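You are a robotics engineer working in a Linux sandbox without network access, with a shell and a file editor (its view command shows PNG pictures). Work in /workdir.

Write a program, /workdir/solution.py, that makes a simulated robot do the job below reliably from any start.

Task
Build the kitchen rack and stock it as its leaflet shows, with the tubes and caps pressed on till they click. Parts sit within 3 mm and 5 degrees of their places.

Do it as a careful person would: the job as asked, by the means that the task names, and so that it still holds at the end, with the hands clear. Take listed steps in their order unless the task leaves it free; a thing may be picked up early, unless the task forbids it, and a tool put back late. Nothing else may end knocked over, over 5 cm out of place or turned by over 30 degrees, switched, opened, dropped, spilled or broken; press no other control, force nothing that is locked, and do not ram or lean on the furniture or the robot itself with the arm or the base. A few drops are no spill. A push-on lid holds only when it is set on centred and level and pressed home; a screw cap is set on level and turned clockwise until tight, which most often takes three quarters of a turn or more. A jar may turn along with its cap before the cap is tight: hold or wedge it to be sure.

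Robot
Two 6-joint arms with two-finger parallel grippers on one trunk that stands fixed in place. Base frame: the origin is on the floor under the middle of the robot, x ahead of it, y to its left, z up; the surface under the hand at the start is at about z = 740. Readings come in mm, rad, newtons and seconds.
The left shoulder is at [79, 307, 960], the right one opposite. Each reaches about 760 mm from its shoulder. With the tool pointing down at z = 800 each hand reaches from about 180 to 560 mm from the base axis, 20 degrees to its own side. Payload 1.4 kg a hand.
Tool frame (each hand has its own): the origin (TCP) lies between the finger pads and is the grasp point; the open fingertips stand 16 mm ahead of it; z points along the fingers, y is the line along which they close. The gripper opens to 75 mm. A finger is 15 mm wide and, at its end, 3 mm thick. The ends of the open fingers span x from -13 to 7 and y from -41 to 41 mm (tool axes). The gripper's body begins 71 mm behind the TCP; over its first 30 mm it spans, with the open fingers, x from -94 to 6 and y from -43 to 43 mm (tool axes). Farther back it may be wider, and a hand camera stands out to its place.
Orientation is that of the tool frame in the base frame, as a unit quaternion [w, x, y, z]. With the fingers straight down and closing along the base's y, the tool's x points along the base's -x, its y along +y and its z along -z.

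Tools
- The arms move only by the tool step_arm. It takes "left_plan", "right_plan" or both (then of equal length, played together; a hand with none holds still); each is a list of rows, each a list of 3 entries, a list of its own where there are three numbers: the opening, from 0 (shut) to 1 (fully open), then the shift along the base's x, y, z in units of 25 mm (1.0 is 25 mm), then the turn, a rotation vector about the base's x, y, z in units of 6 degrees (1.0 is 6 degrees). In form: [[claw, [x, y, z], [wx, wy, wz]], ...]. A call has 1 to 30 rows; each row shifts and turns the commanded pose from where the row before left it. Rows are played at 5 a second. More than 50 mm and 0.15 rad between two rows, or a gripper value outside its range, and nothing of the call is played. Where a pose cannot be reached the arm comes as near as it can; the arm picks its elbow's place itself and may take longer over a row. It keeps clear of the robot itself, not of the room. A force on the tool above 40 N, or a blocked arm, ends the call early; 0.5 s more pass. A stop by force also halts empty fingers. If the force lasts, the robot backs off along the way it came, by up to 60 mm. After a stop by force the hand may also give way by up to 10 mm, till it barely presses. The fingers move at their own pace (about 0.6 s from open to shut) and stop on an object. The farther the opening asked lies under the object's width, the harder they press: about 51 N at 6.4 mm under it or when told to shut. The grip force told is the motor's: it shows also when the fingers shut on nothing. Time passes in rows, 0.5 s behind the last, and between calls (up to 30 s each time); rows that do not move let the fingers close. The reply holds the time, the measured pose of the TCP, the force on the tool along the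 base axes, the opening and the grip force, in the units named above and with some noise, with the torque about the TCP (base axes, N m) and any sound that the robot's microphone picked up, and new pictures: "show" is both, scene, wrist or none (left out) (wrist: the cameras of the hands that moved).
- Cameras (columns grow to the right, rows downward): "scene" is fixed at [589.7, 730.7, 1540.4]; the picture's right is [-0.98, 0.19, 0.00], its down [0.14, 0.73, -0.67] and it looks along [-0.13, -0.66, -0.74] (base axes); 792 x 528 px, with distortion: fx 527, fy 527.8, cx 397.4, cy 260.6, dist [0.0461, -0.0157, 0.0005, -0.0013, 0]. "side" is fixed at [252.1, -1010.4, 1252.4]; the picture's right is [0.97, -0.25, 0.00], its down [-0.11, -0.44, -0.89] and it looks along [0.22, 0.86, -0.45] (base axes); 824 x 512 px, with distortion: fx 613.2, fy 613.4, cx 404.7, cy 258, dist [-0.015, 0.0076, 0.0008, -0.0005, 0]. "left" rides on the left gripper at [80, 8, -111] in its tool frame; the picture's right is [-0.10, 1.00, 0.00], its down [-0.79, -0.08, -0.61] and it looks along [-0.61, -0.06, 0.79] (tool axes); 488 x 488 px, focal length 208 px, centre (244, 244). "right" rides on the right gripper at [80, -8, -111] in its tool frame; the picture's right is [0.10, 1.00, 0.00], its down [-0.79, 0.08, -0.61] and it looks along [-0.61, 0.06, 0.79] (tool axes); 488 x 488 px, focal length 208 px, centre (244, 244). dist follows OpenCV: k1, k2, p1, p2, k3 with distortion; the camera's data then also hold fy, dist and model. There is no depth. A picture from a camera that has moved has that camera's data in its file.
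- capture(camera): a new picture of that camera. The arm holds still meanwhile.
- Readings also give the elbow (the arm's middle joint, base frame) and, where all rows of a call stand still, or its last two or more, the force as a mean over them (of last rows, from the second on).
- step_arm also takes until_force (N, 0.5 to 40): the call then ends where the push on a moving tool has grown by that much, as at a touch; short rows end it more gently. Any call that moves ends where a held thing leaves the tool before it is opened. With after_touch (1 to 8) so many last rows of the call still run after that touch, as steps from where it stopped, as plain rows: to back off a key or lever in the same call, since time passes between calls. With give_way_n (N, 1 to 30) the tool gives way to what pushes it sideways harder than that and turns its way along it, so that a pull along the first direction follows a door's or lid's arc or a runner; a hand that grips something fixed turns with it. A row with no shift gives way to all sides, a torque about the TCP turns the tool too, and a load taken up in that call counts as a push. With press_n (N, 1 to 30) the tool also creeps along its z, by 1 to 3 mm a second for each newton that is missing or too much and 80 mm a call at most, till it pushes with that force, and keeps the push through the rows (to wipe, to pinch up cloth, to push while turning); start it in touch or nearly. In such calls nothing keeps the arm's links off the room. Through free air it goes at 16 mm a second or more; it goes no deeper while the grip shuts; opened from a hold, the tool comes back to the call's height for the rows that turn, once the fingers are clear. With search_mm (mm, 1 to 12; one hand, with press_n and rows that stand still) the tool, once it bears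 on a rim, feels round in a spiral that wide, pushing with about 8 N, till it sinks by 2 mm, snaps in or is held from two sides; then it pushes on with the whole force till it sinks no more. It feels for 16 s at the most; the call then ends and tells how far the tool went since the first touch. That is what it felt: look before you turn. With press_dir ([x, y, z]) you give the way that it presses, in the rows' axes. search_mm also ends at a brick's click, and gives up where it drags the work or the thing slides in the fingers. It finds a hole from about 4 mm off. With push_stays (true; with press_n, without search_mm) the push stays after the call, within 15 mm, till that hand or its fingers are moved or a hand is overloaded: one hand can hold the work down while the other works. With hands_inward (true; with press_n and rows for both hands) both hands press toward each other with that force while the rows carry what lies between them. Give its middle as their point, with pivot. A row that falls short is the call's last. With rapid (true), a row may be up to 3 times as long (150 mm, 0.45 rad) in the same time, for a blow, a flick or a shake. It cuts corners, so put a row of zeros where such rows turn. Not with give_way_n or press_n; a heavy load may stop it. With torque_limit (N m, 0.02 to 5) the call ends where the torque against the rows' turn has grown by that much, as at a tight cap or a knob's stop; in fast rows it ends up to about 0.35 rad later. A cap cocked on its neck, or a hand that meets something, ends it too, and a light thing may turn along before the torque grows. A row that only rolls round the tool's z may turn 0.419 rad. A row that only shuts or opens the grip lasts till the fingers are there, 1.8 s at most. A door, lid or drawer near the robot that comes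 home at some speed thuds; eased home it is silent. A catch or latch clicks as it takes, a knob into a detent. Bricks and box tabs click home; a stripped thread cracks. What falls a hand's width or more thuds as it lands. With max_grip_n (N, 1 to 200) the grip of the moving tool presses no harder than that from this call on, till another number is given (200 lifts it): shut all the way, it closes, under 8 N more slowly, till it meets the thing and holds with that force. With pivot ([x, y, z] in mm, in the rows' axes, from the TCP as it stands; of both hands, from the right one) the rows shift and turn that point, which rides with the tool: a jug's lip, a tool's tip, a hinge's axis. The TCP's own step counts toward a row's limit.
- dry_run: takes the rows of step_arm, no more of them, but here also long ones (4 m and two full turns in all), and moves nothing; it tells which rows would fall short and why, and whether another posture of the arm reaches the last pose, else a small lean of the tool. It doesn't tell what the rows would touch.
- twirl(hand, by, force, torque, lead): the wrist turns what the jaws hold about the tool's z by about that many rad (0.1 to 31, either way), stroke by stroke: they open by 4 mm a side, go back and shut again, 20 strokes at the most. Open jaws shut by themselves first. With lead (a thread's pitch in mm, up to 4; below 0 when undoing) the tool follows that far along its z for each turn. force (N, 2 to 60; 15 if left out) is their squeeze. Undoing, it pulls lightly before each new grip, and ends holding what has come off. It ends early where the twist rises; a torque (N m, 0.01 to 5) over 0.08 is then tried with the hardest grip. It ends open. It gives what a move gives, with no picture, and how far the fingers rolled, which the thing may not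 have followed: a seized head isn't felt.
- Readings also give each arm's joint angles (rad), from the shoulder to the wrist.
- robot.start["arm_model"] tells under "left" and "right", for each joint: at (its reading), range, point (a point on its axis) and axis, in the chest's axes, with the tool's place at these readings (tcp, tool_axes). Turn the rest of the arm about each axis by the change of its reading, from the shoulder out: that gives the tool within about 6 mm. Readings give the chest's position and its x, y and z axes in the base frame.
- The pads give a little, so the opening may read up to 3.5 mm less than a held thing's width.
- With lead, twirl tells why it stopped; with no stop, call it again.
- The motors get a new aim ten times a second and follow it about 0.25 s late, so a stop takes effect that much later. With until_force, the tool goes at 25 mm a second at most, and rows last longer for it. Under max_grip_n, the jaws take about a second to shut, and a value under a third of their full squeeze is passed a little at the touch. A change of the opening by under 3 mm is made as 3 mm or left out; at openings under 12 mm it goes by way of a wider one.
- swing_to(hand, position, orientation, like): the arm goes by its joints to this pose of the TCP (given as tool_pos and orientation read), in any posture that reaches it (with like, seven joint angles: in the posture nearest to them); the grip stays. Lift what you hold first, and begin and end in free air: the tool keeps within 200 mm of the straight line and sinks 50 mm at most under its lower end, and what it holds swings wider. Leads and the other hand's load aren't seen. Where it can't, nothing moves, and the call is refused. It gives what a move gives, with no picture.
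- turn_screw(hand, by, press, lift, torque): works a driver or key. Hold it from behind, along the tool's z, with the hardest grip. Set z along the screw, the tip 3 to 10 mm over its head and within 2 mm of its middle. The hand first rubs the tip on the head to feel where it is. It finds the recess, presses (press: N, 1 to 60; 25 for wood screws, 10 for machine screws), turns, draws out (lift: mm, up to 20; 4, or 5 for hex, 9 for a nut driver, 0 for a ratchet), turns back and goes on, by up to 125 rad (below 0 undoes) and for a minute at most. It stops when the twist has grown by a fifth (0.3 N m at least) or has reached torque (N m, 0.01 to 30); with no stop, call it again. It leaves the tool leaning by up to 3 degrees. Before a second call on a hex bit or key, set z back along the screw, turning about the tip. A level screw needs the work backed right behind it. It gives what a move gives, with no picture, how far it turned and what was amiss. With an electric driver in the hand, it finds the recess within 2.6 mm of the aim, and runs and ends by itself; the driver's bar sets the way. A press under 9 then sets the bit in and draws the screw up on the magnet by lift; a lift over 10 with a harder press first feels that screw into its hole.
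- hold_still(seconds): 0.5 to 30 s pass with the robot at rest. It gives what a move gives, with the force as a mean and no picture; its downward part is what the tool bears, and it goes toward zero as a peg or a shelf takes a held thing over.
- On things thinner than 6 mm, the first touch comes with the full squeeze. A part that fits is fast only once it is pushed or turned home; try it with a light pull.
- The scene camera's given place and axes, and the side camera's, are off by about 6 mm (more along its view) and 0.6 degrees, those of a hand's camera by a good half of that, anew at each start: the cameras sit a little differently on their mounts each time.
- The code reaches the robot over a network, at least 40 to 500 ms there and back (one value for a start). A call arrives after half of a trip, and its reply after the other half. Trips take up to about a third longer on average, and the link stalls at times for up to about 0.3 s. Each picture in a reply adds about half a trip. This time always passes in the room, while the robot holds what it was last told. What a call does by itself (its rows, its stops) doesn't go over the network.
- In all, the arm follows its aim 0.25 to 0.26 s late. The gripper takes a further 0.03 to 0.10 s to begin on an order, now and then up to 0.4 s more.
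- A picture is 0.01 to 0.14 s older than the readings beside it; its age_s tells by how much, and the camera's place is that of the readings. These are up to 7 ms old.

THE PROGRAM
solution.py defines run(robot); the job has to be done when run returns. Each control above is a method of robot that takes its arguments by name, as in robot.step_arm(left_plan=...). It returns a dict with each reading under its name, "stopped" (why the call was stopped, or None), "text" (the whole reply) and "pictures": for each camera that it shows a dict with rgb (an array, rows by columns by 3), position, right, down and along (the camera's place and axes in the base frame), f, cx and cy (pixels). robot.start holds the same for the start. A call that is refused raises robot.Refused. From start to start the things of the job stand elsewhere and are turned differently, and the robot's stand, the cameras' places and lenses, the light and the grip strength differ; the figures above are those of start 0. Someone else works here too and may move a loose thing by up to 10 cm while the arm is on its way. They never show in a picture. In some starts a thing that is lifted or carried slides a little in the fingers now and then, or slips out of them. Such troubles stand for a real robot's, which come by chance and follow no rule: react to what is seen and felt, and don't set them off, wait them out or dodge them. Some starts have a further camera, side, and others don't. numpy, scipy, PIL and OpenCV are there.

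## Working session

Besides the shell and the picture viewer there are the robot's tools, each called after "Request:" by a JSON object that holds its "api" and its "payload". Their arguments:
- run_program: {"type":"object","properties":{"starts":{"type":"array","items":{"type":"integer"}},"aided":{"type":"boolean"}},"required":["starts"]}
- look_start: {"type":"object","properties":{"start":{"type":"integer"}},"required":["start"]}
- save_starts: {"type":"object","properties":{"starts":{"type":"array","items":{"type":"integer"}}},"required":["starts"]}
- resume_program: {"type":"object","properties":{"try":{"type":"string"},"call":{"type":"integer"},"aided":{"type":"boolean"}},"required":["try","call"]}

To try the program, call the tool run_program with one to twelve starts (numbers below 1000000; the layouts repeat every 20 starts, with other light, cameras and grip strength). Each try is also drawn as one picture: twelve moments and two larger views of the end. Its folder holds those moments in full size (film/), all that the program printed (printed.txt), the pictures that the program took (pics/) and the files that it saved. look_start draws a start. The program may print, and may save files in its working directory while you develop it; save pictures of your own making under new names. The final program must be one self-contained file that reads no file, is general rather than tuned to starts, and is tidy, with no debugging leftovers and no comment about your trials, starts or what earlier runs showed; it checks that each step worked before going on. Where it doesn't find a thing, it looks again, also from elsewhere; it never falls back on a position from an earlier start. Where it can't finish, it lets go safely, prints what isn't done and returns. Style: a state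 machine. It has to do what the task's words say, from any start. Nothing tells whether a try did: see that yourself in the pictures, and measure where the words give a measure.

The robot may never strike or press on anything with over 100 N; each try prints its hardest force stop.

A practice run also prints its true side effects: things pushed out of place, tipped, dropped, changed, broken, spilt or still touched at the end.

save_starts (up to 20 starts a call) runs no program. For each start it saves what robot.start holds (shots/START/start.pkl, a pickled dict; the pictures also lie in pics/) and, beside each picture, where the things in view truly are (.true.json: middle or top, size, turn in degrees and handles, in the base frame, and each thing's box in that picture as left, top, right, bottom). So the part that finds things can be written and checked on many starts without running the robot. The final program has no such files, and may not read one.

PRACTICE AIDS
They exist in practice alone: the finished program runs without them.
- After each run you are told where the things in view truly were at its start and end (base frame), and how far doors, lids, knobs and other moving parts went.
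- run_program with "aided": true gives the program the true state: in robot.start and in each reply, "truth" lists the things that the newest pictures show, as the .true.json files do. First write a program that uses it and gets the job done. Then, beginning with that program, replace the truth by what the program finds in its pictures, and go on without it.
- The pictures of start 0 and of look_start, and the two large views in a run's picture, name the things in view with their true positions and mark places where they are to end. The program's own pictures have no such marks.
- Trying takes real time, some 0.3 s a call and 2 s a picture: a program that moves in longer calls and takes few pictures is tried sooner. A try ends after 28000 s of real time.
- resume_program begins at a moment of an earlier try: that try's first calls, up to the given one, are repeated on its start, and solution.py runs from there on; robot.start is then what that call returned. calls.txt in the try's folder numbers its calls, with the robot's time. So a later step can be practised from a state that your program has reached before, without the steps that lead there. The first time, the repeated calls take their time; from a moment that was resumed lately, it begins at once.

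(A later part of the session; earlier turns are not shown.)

View /tmp/m0.png

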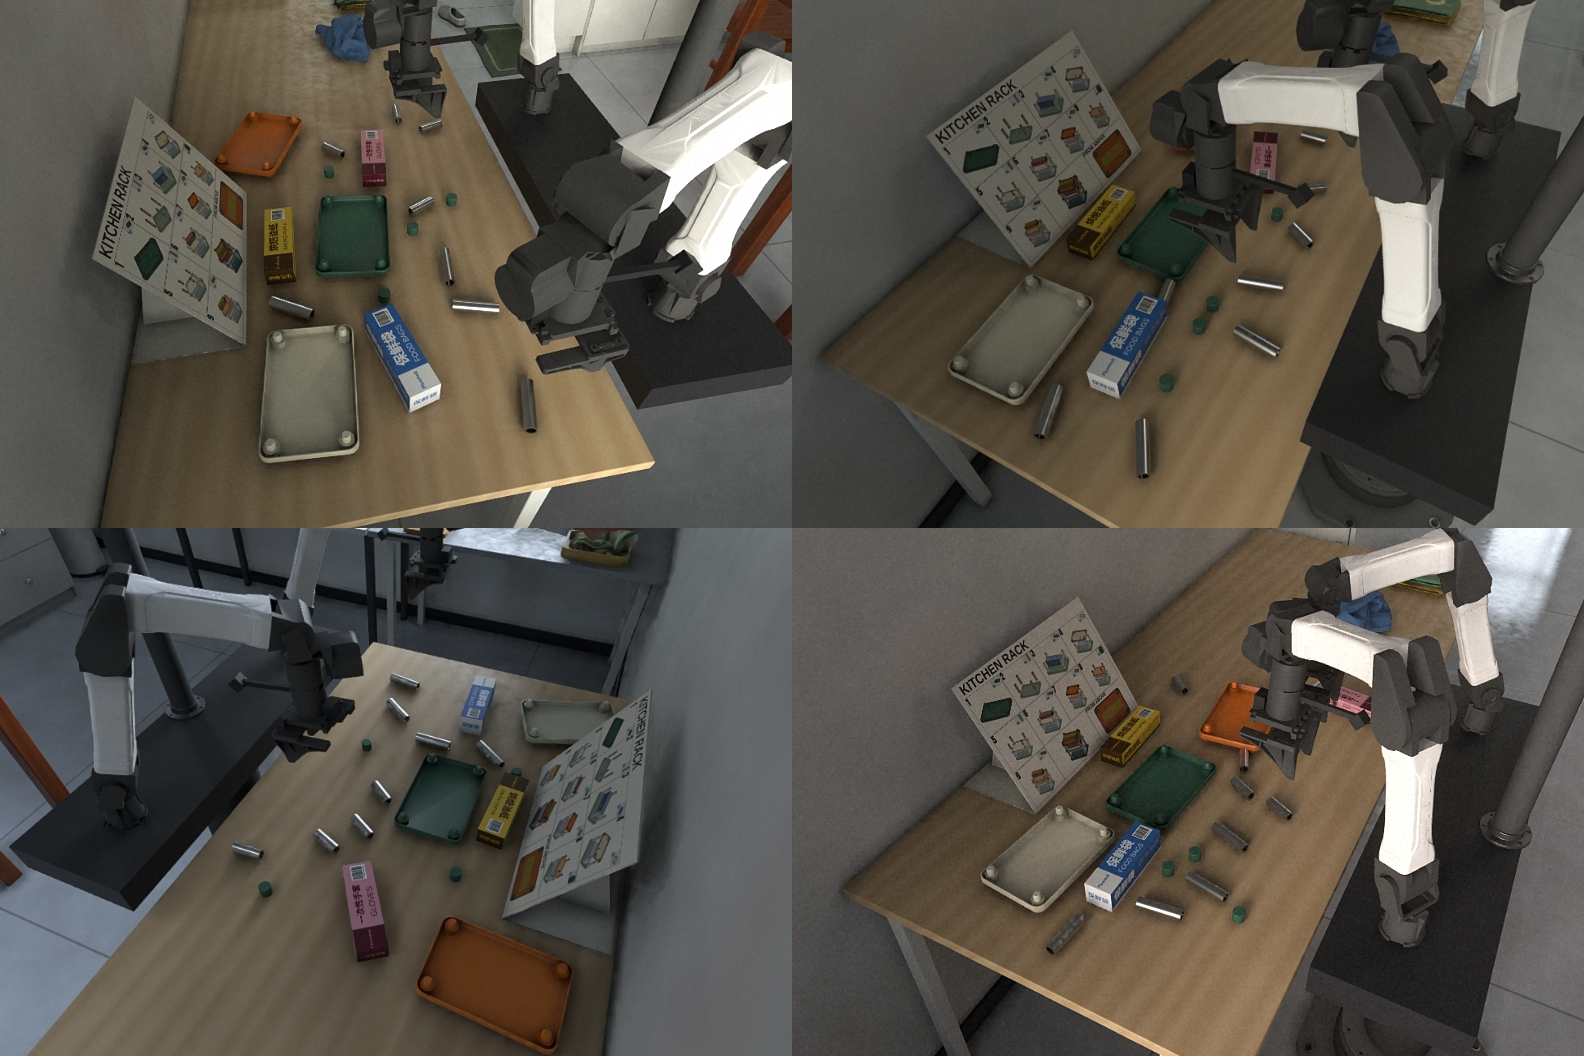

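View /tmp/m1.png

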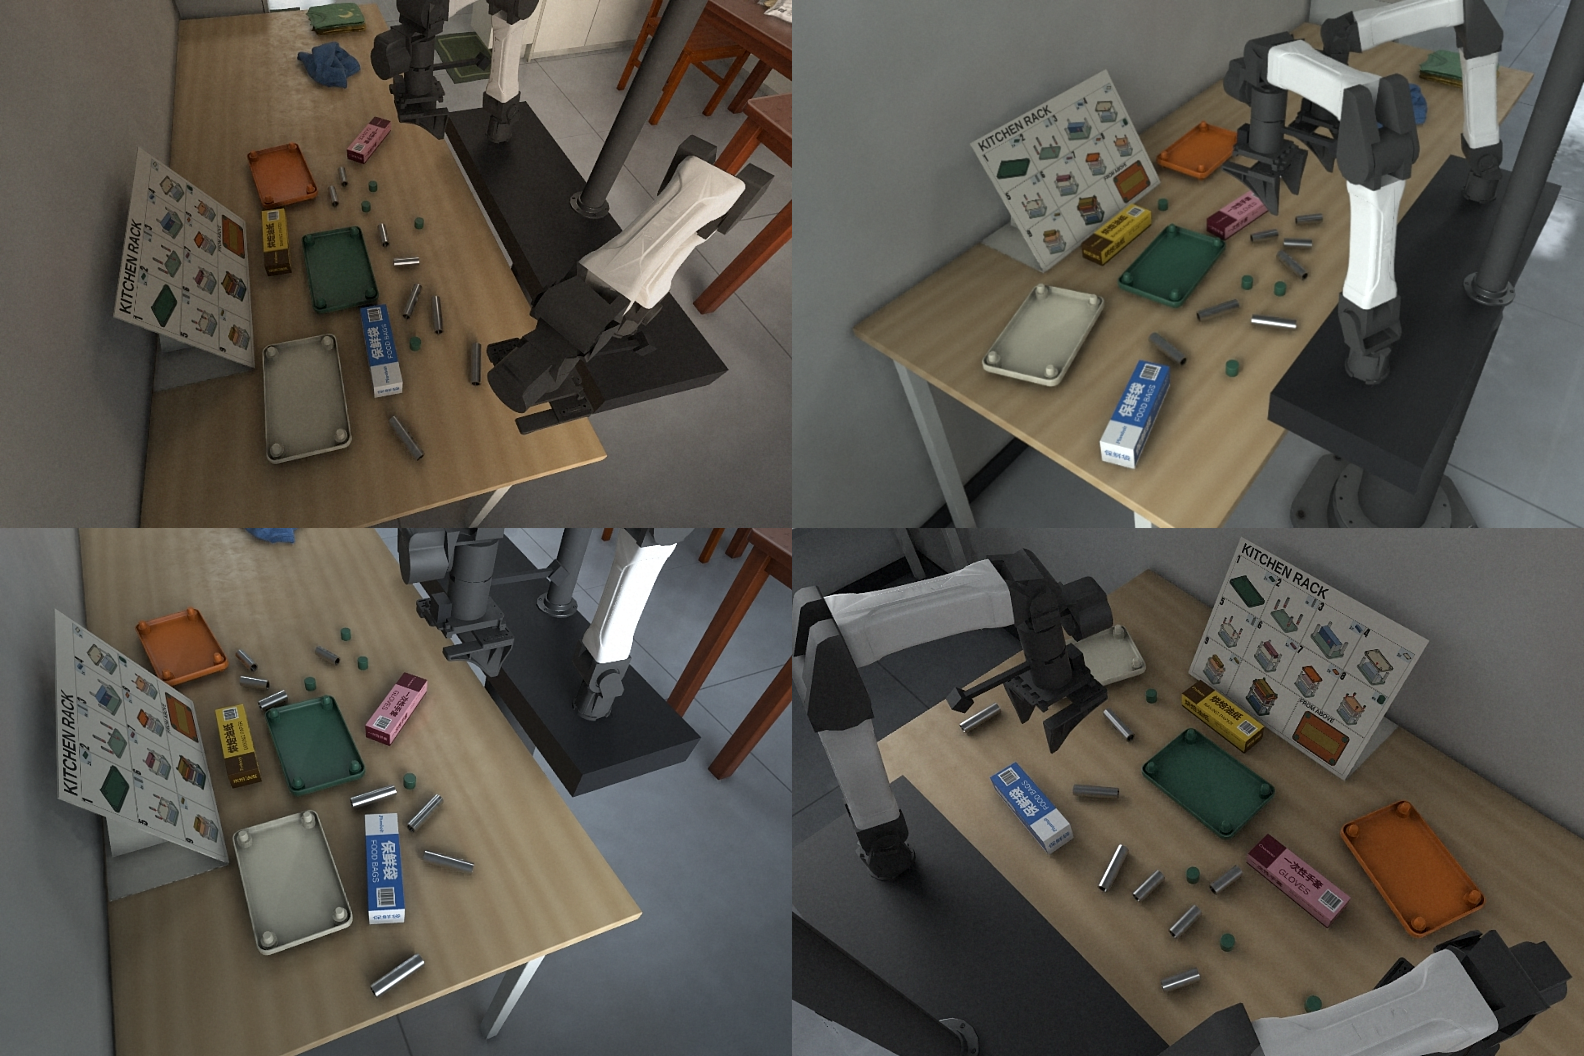

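View /tmp/m2.png

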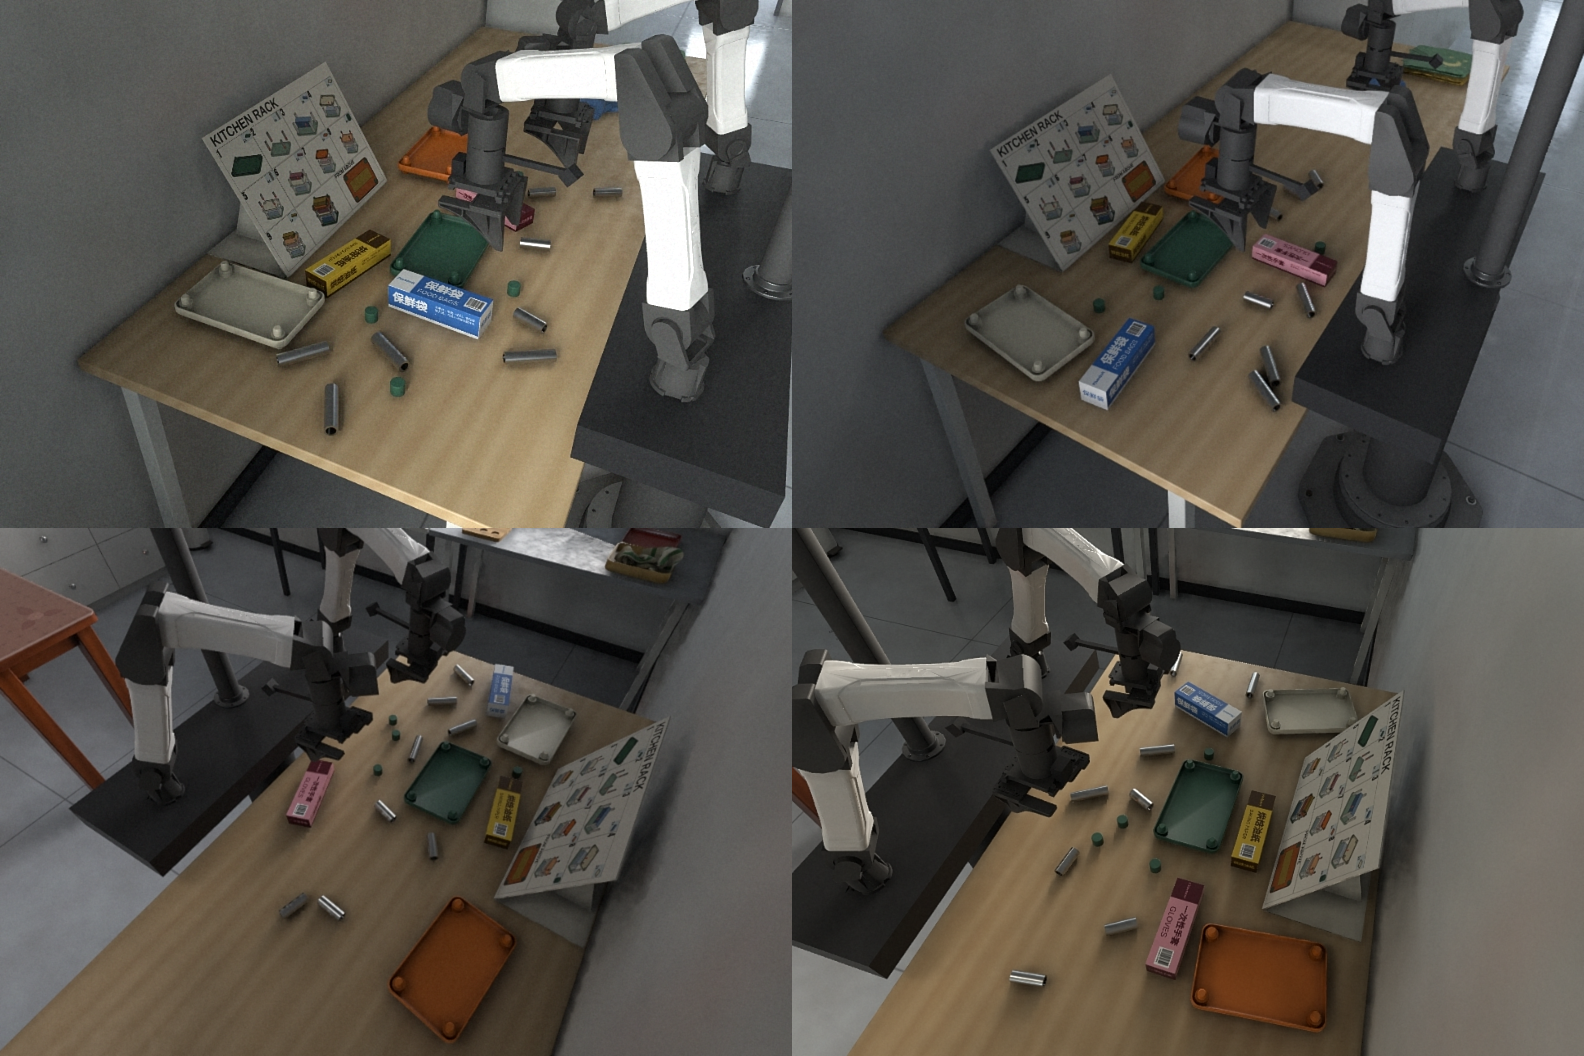

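View /tmp/m3.png

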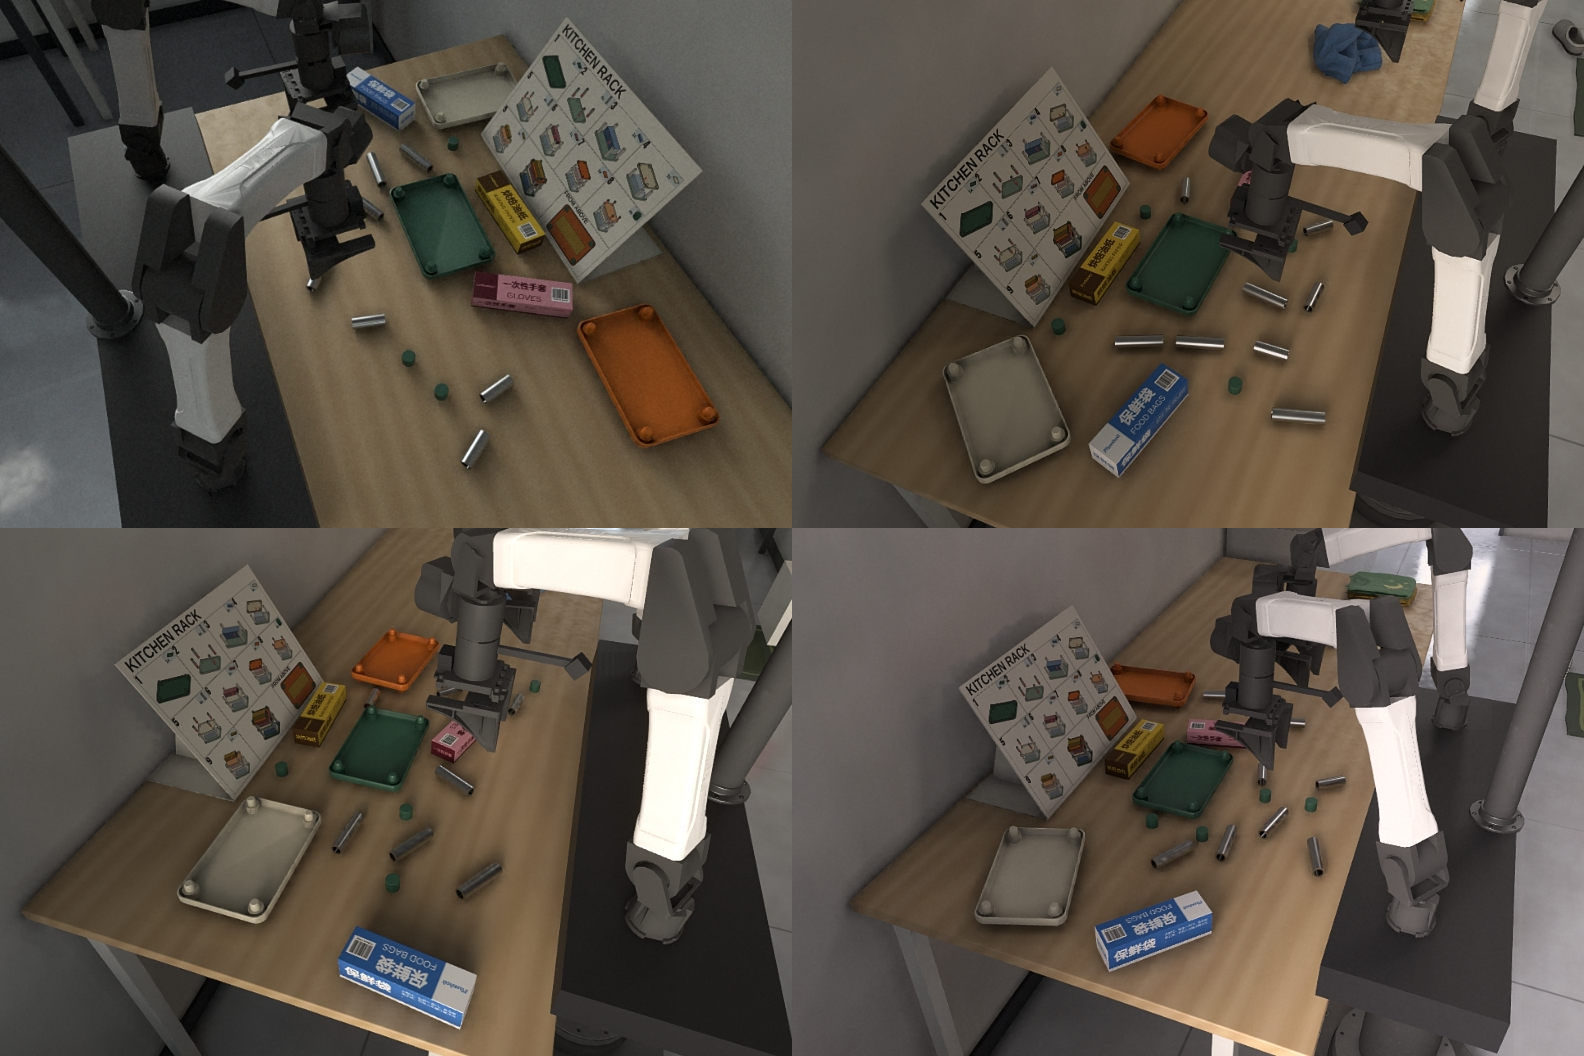

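View /tmp/m4.png

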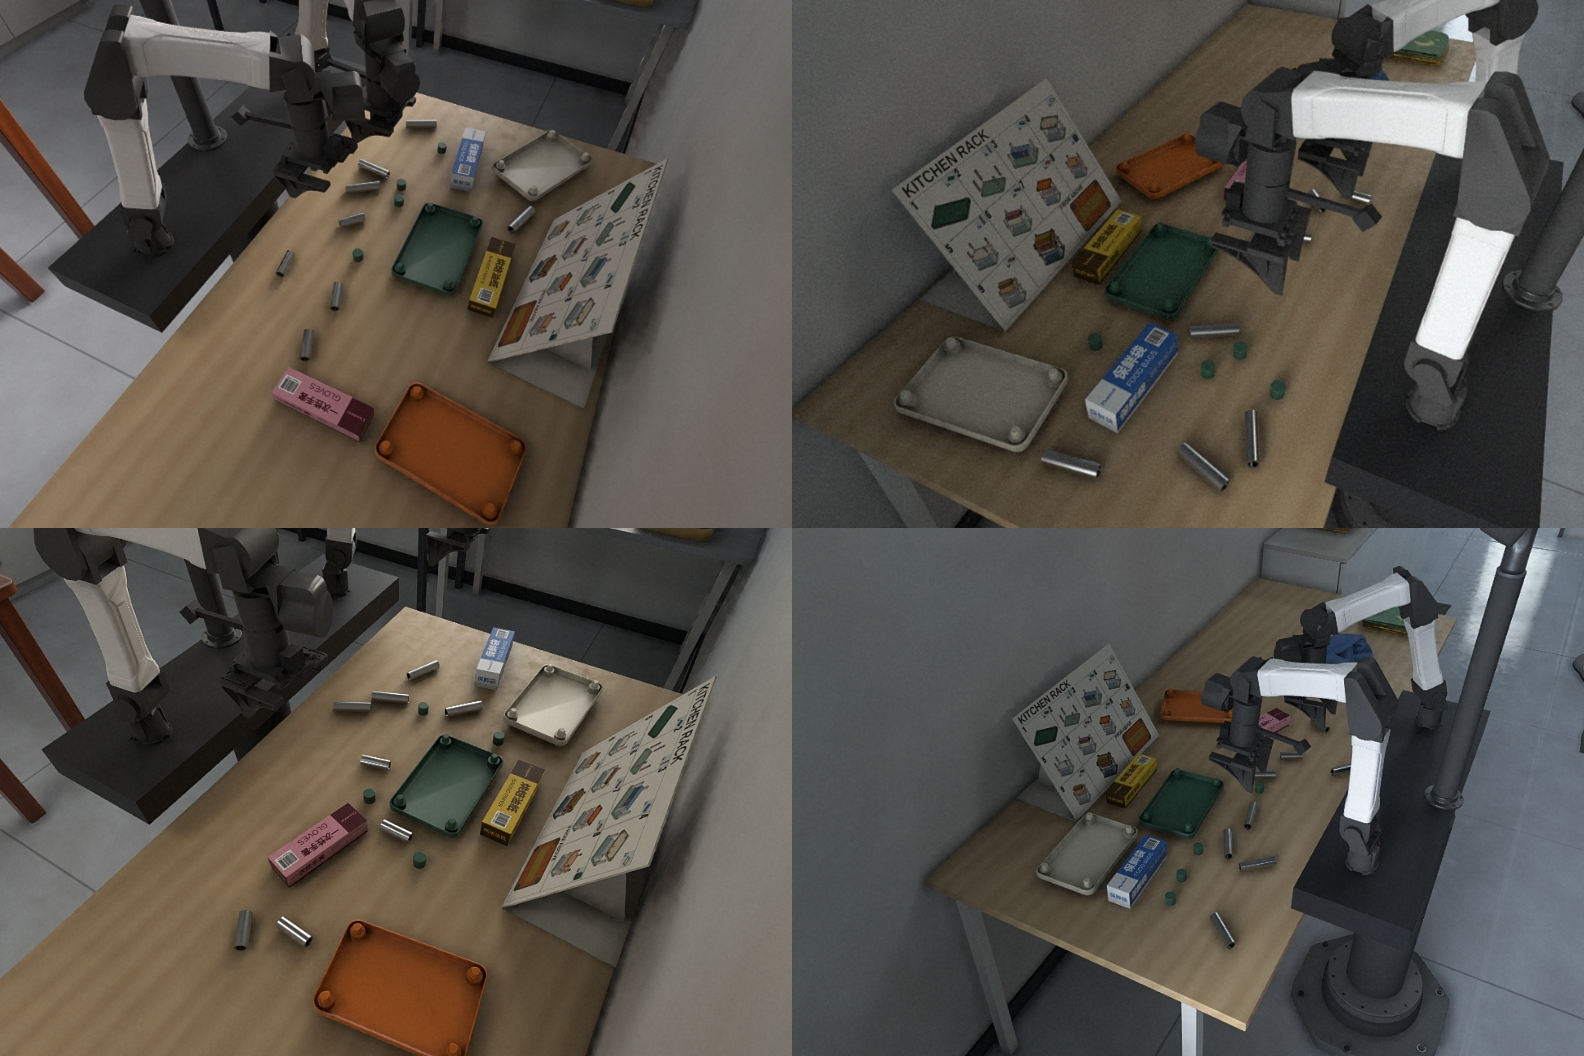

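```bash
cd /workdir; cat > /tmp/truth.py <<'E'
import json,glob
def truth(s):
    out=[]
    for f in glob.glob(f'/workdir/shots/{s}/pics/000_*.true.json'):
        for t in json.load(open(f))['things']:
            if not any(o['name']==t['name'] and o['centre']==t['centre'] for o in out): out.append(t)
    return out
if __name__=='__main__':
  for s in range(20):
    T=truth(s)
    print('START',s,len(T))
    for n in ['rack base','rack shelf','food bag box','glove box','baking paper box','long tube','short tube','corner cap']:
        print('  ',n,[(int(t['centre'][0]),int(t['centre'][1]),int(t['yaw'])) for t in T if t['name']==n], set((tuple(t['size']),t['tilt'],tuple(t['foot_top_z'])) for t in T if t['name']==n) if s<3 else '')
E
python3 /tmp/truth.py; python3 -c "
import sys;sys.path.insert(0,'/tmp')
from truth import truth
print(set((t['name'],tuple(t['size']),t['tilt'],tuple(t['foot_top_z'])) for s in range(20) for t in truth(s)))"
```

```text
START 0 16
   rack base [(535, -65, -98)] {((230.0, 150.0, 35.0), 0, (740.0, 775.0))}
   rack shelf [(652, 285, -95), (721, -418, -113)] {((230.0, 150.0, 44.0), 0, (740.0, 784.0))}
   food bag box [(495, 255, -75)] {((180.0, 56.0, 50.0), 0, (740.0, 790.0))}
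   glove box [(453, -313, -97)] {((180.0, 56.0, 36.0), 0, (740.0, 776.0))}
   baking paper box [(689, -55, -92)] {((180.0, 56.0, 40.0), 0, (740.0, 780.0))}
   long tube [(674, 107, 58), (335, 169, -106), (362, 61, -7), (306, 377, 164)] {((22.0, 22.0, 85.0), 90, (740.0, 762.0))}
   short tube [(282, -424, -72), (545, -366, -137), (358, -499, -4)] {((22.0, 22.0, 60.0), 90, (740.0, 762.0))}
   corner cap [(301, -134, 18), (499, 111, 19), (407, -58, -57)] {((24.0, 24.0, 21.0), 0, (740.0, 761.0))}
START 1 16
   rack base [(551, 110, -90)] {((230.0, 150.0, 35.0), 0, (740.0, 775.0))}
   rack shelf [(657, 457, -88), (675, -260, 120)] {((230.0, 150.0, 44.0), 0, (740.0, 784.0))}
   food bag box [(485, 389, -86)] {((180.0, 56.0, 50.0), 0, (740.0, 790.0))}
   glove box [(477, -179, 110)] {((180.0, 56.0, 36.0), 0, (740.0, 776.0))}
   baking paper box [(696, 157, -88)] {((180.0, 56.0, 40.0), 0, (740.0, 780.0))}
   long tube [(536, 551, -161), (341, 151, 105), (295, 276, -98), (372, 534, 33)] {((22.0, 22.0, 85.0), 90, (740.0, 762.0))}
   short tube [(488, 260, 12), (318, -1, -122), (348, -152, -55)] {((22.0, 22.0, 60.0), 90, (740.0, 762.0))}
   corner cap [(395, 420, -44), (399, 294, -87), (385, -39, 73)] {((24.0, 24.0, 21.0), 0, (740.0, 761.0))}
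START 2 16
   rack base [(558, 62, -89)] {((230.0, 150.0, 35.0), 0, (740.0, 775.0))}
   rack shelf [(772, 413, 20), (773, -294, -2)] {((230.0, 150.0, 44.0), 0, (740.0, 784.0))}
   food bag box [(541, 390, -85)] {((180.0, 56.0, 50.0), 0, (740.0, 790.0))}
   glove box [(519, -259, 125)] {((180.0, 56.0, 36.0), 0, (740.0, 776.0))}
   baking paper box [(693, 71, -93)] {((180.0, 56.0, 40.0), 0, (740.0, 780.0))}
   long tube [(350, 304, -127), (477, 227, -91), (320, 427, -99), (619, 235, 53)] {((22.0, 22.0, 85.0), 90, (740.0, 762.0))}
   short tube [(244, -227, 93), (428, 21, -126), (430, -83, 60)] {((22.0, 22.0, 60.0), 90, (740.0, 762.0))}
   corner cap [(332, 151, 39), (692, 195, -102), (649, -118, -152)] {((24.0, 24.0, 21.0), 0, (740.0, 761.0))}
START 3 16
   rack base [(614, 82, 87)] 
   rack shelf [(702, 365, -95), (563, -223, -84)] 
   food bag box [(563, 321, -90)] 
   glove box [(365, -400, -8)] 
   baking paper box [(760, -30, -89)] 
   long tube [(423, 149, -110), (458, 371, 97), (576, 493, 175), (406, 286, -100)] 
   short tube [(366, 28, 64), (461, 5, -119), (497, -81, 25)] 
   corner cap [(327, 316, -122), (463, 223, 162), (491, 281, 120)] 
START 4 16
   rack base [(551, -40, -90)] 
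   rack shelf [(666, 254, -92), (649, -392, -82)] 
   food bag box [(504, 200, -93)] 
   glove box [(378, -494, 50)] 
   baking paper box [(686, -150, -92)] 
   long tube [(406, 94, -34), (497, 379, -158), (320, 273, 159), (362, 141, -12)] 
   short tube [(424, -115, -3), (390, -19, 83), (524, -284, 0)] 
   corner cap [(429, 198, 6), (325, -134, 114), (411, -298, -142)] 
START 5 16
   rack base [(542, 154, -84)] 
   rack shelf [(619, 462, -73), (745, -270, -89)] 
   food bag box [(361, 519, -73)] 
   glove box [(516, -83, -99)] 
   baking paper box [(701, 143, -89)] 
   long tube [(332, 13, 65), (410, 362, -103), (280, 190, -67), (388, 222, -31)] 
   short tube [(356, -60, -61), (432, -43, -37), (377, -156, 134)] 
   corner cap [(692, -17, 124), (286, 336, -170), (383, 116, 142)] 
START 6 16
   rack base [(551, 110, -90)] 
   rack shelf [(668, 392, -90), (753, -274, 99)] 
   food bag box [(518, 430, 73)] 
   glove box [(360, 80, 43)] 
   baking paper box [(693, 70, -92)] 
   long tube [(407, 347, -60), (559, 602, -77), (409, 454, -129), (483, 277, -89)] 
   short tube [(599, -39, -75), (624, -105, 57), (448, -141, -149)] 
   corner cap [(406, 267, -132), (379, -89, 151), (383, -203, 126)] 
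START 7 16
   rack base [(569, 89, -90)] 
   rack shelf [(616, 491, 157), (678, -292, 68)] 
   food bag box [(296, 281, 84)] 
   glove box [(521, -165, -90)] 
   baking paper box [(707, 175, -92)] 
   long tube [(318, 85, 112), (406, 229, -142), (549, 318, -9), (365, 538, 86)] 
   short tube [(438, -75, 82), (337, 16, -89), (258, -137, -118)] 
   corner cap [(651, 326, -55), (356, -151, 68), (373, -313, -147)] 
START 8 16
   rack base [(522, 2, -88)] 
   rack shelf [(767, 319, 0), (682, -367, 91)] 
   food bag box [(460, 177, 176)] 
   glove box [(490, -200, -24)] 
   baking paper box [(668, 132, 75)] 
   long tube [(619, 382, 138), (491, 314, -120), (516, 466, 30), (278, 225, 121)] 
   short tube [(304, 136, -109), (366, -97, -76), (412, -304, -58)] 
   corner cap [(445, 380, 59), (359, 61, 94), (563, 243, 119)] 
START 9 16
   rack base [(551, 110, -90)] 
   rack shelf [(688, 509, -10), (662, -160, -87)] 
   food bag box [(487, 489, -85)] 
   glove box [(333, 38, -2)] 
   baking paper box [(689, 132, 100)] 
   long tube [(244, 342, -140), (379, 355, 177), (226, 402, 57), (259, 140, -141)] 
   short tube [(446, -218, -107), (344, 190, 92), (422, -298, 43)] 
   corner cap [(620, 373, -171), (523, -81, -121), (303, -40, -55)] 
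START 10 16
   rack base [(534, 130, -89)] 
   rack shelf [(660, 418, -92), (745, -266, 82)] 
   food bag box [(510, 507, -72)] 
   glove box [(261, -85, -71)] 
   baking paper box [(691, 110, -77)] 
   long tube [(406, 180, 15), (378, 388, 126), (380, 532, 61), (479, 320, -31)] 
   short tube [(590, -61, -145), (480, -299, 83), (446, -36, -109)] 
   corner cap [(360, 65, -151), (334, 197, 101), (672, 248, 111)] 
START 11 16
   rack base [(551, 110, -90)] 
   rack shelf [(734, 478, -160), (767, -222, -172)] 
   food bag box [(480, 400, 157)] 
   glove box [(595, -183, -90)] 
   baking paper box [(684, 74, -89)] 
   long tube [(401, 234, 117), (299, 61, 123), (568, 543, 2), (338, 565, 7)] 
   short tube [(493, -213, -57), (419, 81, -116), (330, -117, 172)] 
   corner cap [(509, -70, -20), (526, 262, 68), (402, 12, 146)] 
START 12 16
   rack base [(557, 42, -93)] 
   rack shelf [(769, 348, 176), (753, -378, -95)] 
   food bag box [(561, 413, -63)] 
   glove box [(629, -166, -30)] 
   baking paper box [(696, 16, -87)] 
   long tube [(295, 27, -39), (487, 225, 176), (376, 280, -60), (580, 225, 22)] 
   short tube [(506, -312, 103), (438, 131, -154), (428, -390, -56)] 
   corner cap [(328, 179, 91), (672, 234, -13), (416, -281, 9)] 
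START 13 16
   rack base [(560, 78, -93)] 
   rack shelf [(717, 480, 139), (760, -280, 82)] 
   food bag box [(497, 425, -106)] 
   glove box [(496, -190, -89)] 
   baking paper box [(699, 141, -94)] 
   long tube [(462, 246, 106), (384, 102, 81), (262, 323, 106), (565, 282, -67)] 
   short tube [(338, 216, -89), (633, -118, 17), (333, -111, 134)] 
   corner cap [(688, -24, -7), (716, 305, 8), (372, -44, 66)] 
START 14 16
   rack base [(551, -40, -90)] 
   rack shelf [(656, 301, -90), (623, -365, -96)] 
   food bag box [(352, 428, -6)] 
   glove box [(398, -142, 72)] 
   baking paper box [(712, -98, -87)] 
   long tube [(289, 230, 146), (383, 12, -119), (416, 191, 148), (530, 201, 174)] 
   short tube [(629, -195, -179), (466, -362, 103), (466, -282, 136)] 
   corner cap [(448, 120, 93), (422, 277, -103), (716, 86, -67)] 
START 15 16
   rack base [(551, -40, -90)] 
   rack shelf [(686, 338, -70), (788, -370, 8)] 
   food bag box [(435, 382, 48)] 
   glove box [(523, -231, 15)] 
   baking paper box [(691, -95, -92)] 
   long tube [(484, 190, 150), (237, 97, 21), (335, 31, 167), (402, 122, 5)] 
   short tube [(261, -142, -51), (404, -119, 15), (399, -350, 104)] 
   corner cap [(558, 115, -165), (281, -55, 106), (453, 115, -143)] 
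START 16 16
   rack base [(546, 22, -87)] 
   rack shelf [(685, 382, -116), (738, -385, -4)] 
   food bag box [(507, 313, -80)] 
   glove box [(498, -411, -180)] 
   baking paper box [(684, -7, -85)] 
   long tube [(302, 114, 126), (334, 404, -63), (693, 186, -17), (297, 185, 85)] 
   short tube [(259, -170, 9), (330, 7, 138), (402, -196, -158)] 
   corner cap [(425, 338, -91), (403, 113, 152), (391, -79, -171)] 
START 17 16
   rack base [(571, 113, -89)] 
   rack shelf [(695, 497, 6), (715, -203, -113)] 
   food bag box [(493, 370, -95)] 
   glove box [(534, -247, 90)] 
   baking paper box [(700, 109, -88)] 
   long tube [(420, 216, -60), (282, 387, -157), (504, 539, -81), (329, 461, 72)] 
   short tube [(293, -284, -93), (372, -96, 101), (369, -229, -139)] 
   corner cap [(277, 287, 120), (596, 328, 134), (362, 238, -98)] 
START 18 16
   rack base [(561, -42, -90)] 
   rack shelf [(660, 286, -94), (689, -443, 10)] 
   food bag box [(477, 369, 102)] 
   glove box [(429, -295, -107)] 
   baking paper box [(693, -25, -89)] 
   long tube [(264, 52, -62), (323, 125, 112), (489, 176, 138), (340, 252, 155)] 
   short tube [(405, -68, -76), (532, -196, 90), (419, -490, 34)] 
   corner cap [(596, 129, -40), (408, 130, -150), (442, -151, -131)] 
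START 19 16
   rack base [(550, 193, -85)] 
   rack shelf [(657, 464, -88), (711, -222, -157)] 
   food bag box [(521, 464, -88)] 
   glove box [(501, -206, 68)] 
   baking paper box [(709, 182, -87)] 
   long tube [(375, 156, 14), (279, 521, -129), (382, 276, -153), (292, 306, -49)] 
   short tube [(410, -13, 120), (376, -127, -61), (356, -307, 64)] 
   corner cap [(438, 324, -92), (432, 420, -169), (420, 494, 49)] 
{('glove box', (180.0, 56.0, 36.0), 0, (740.0, 776.0)), ('short tube', (22.0, 22.0, 60.0), 90, (737.0, 764.0)), ('long tube', (22.0, 22.0, 85.0), 90, (737.0, 764.0)), ('long tube', (22.0, 22.0, 85.0), 90, (740.0, 762.0)), ('food bag box', (180.0, 56.0, 50.0), 0, (740.0, 790.0)), ('corner cap', (24.0, 24.0, 21.0), 0, (740.0, 761.0)), ('long tube', (22.0, 22.0, 85.0), 90, (736.0, 766.0)), ('short tube', (22.0, 22.0, 60.0), 90, (740.0, 762.0)), ('rack base', (230.0, 150.0, 35.0), 0, (740.0, 775.0)), ('rack shelf', (230.0, 150.0, 44.0), 0, (740.0, 784.0)), ('baking paper box', (180.0, 56.0, 40.0), 0, (740.0, 780.0))}
```

Request:
{"api": "look_start", "payload": {"start": 7}}

```text
t: 0.0
left_tool_pos: [327.7, 224.4, 1010.3]
left_orientation: [0.004, 0.005, 1.0, 0.002]
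left_ft_force: [-1.1, 0.1, -0.4]
left_torque: [0.06, -0.02, -0.01]
left_gripper_width: 75.0
left_grasp_force: 0.1
left_joint angles: [0.243, 0.185, 0.0, 1.501, 1.449, 1.576, 0.232]
left_elbow: [127.1, 284.1, 1220.1]
right_tool_pos: [285.5, -421.7, 994.7]
right_orientation: [-0.002, 0.004, 1.0, -0.001]
right_ft_force: [0.9, -0.7, 0.1]
right_torque: [0.0, -0.01, -0.01]
right_gripper_width: 75.0
right_grasp_force: 0.0
right_joint angles: [-0.422, 0.094, 0.0, 1.67, 1.381, 1.574, -0.415]
right_elbow: [101.1, -317.9, 1222.9]
chest position: [-0.0, -0.0, 960.0]
chest axes: [[1.0, -0.0004, 0.0], [0.0004, 1.0, 0.0], [0.0, 0.0, 1.0]]
pictures: runs/002_start7/pics/000_scene.png, runs/002_start7/pics/000_right.png, runs/002_start7/pics/000_left.png, runs/002_start7/pics/000_side.png
```

View /workdir/runs/002_start7/pics/000_scene.png

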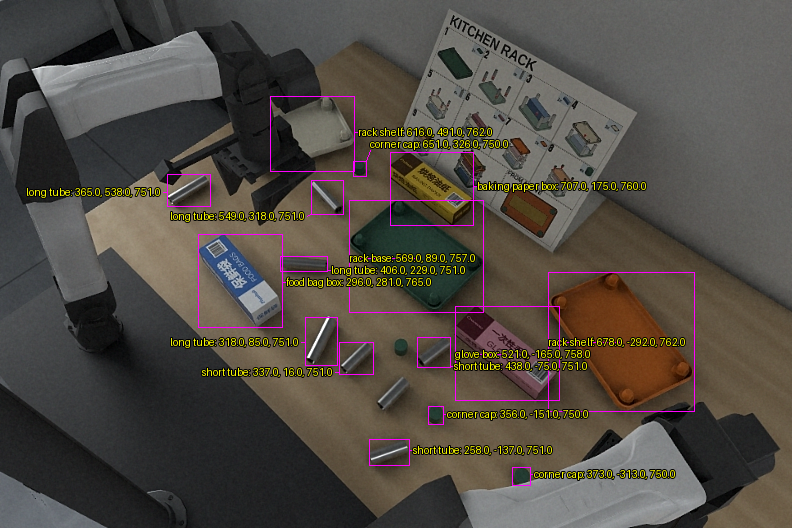

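```bash
cd /workdir; python3 -c "
import cv2,numpy as np
im=cv2.imread('shots/7/pics/000_scene.png')
src=np.float32([[451,10],[637,112],[555,250],[396,146]])
dst=np.float32([[0,0],[1400,0],[1400,1150],[0,1150]])
H=cv2.getPerspectiveTransform(src,dst)
o=cv2.warpPerspective(im,H,(1400,1150),flags=cv2.INTER_CUBIC)
o=np.clip(o*1.8,0,255).astype('uint8')
cv2.imwrite('/tmp/leaf.png',o)"
```

```text
(no output)
```

View /tmp/leaf.png

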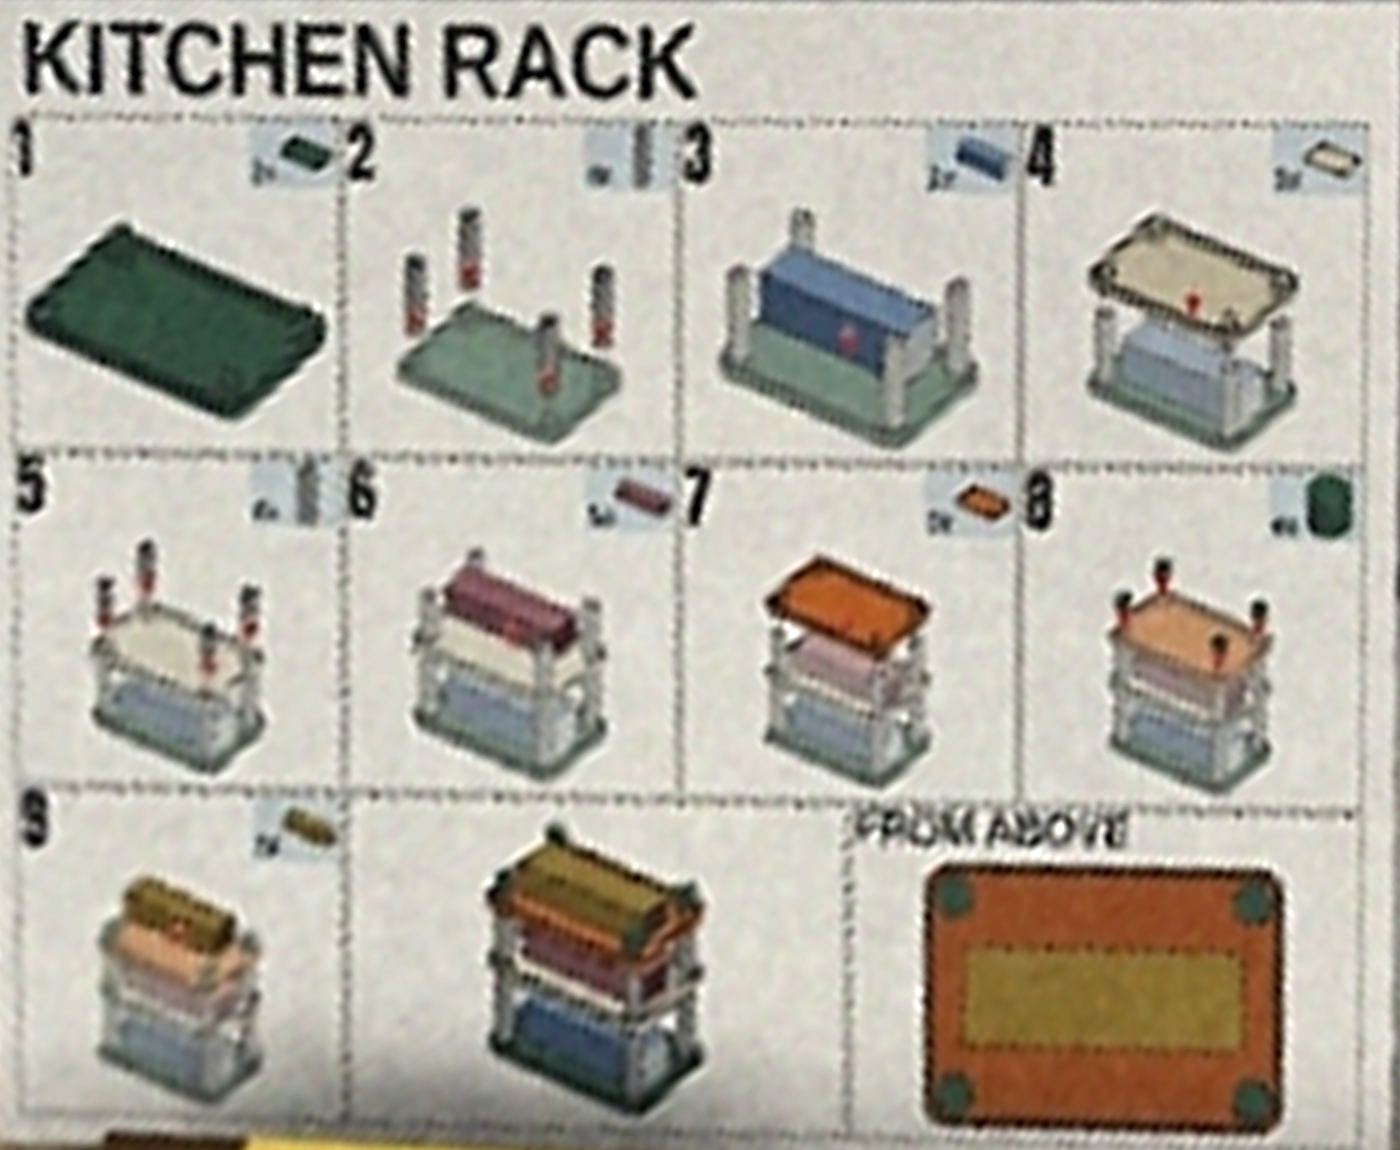

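```bash
mkdir -p /workdir/dev && cd /workdir && cat > /tmp/k.py <<'E'
import pickle,numpy as np
from scipy.spatial.transform import Rotation as Ro
np.set_printoptions(precision=3,suppress=True,linewidth=150)
for s in (0,5):
  d=pickle.load(open(f'shots/{s}/start.pkl','rb'))
  for h in ('left','right'):
    m=d['arm_model'][h]
    P=np.array(m['point']);A=np.array(m['axis']);at=np.array(m['at']);tcp=np.array(m['tcp']);R=np.array(m['tool_axes']).T
    tgt=np.array([0,0,0,np.pi/2,np.pi/2,np.pi/2,0])
    for i in range(7):
        if i==2: continue
        r=Ro.from_rotvec(A[i]/np.linalg.norm(A[i])*(tgt[i]-at[i])).as_matrix()
        for j in range(i+1,7):
            P[j]=P[i]+r@(P[j]-P[i]);A[j]=r@A[j]
        tcp=P[i]+r@(tcp-P[i]);R=r@R
    print(h);print(np.c_[P,A]);print(tcp);print(R)
E
python3 /tmp/k.py
```

```text
left
[[ 60.    300.    -40.9     0.      0.     -1.   ]
 [ 80.038 299.957   0.     -0.      1.      0.   ]
 [ 80.038 299.957   0.      0.      0.      0.   ]
 [ 79.994 300.005 263.956  -0.      1.      0.   ]
 [324.998 299.974 323.933  -0.      1.      0.   ]
 [364.522 300.006 249.941   1.      0.     -0.   ]
 [325.017 300.003 214.629   0.     -0.      1.   ]]
[280.971 299.997  83.665]
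[[-1. -0. -0.]
 [ 0.  1.  0.]
 [ 0.  0. -1.]]
right
[[  60.    -300.     -40.9      0.       0.       1.   ]
 [  79.972 -299.932    0.      -0.       1.       0.   ]
 [  79.972 -299.932    0.       0.       0.       0.   ]
 [  79.957 -299.969  263.959   -0.       1.       0.   ]
 [ 324.945 -299.933  324.035   -0.       1.       0.   ]
 [ 364.527 -299.948  250.05    -1.      -0.      -0.   ]
 [ 324.946 -299.967  214.731   -0.       0.      -1.   ]]
[ 280.973 -300.005   83.754]
[[-1.  0. -0.]
 [-0.  1.  0.]
 [-0.  0. -1.]]
left
[[ 60.    300.    -40.9     0.      0.     -1.   ]
 [ 80.036 299.957   0.      0.      1.      0.   ]
 [ 80.036 299.957   0.      0.      0.      0.   ]
 [ 80.037 299.963 263.955   0.      1.     -0.   ]
 [325.049 300.032 323.958   0.      1.     -0.   ]
 [364.562 300.036 249.981   1.     -0.     -0.   ]
 [324.998 299.977 214.655   0.     -0.      1.   ]]
[280.998 299.991  83.685]
[[-1.  0. -0.]
 [ 0.  1.  0.]
 [ 0.  0. -1.]]
right
[[  60.    -300.     -40.9      0.       0.       1.   ]
 [  79.981 -299.975   -0.       0.       1.       0.   ]
 [  79.981 -299.975   -0.       0.       0.       0.   ]
 [  80.041 -299.981  264.005    0.       1.       0.   ]
 [ 325.011 -299.943  323.944    0.       1.       0.   ]
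 [ 364.452 -300.031  249.946   -1.       0.       0.   ]
 [ 325.016 -300.012  214.639   -0.       0.      -1.   ]]
[ 280.994 -300.053   83.644]
[[-1.  0. -0.]
 [-0.  1.  0.]
 [ 0.  0. -1.]]
```

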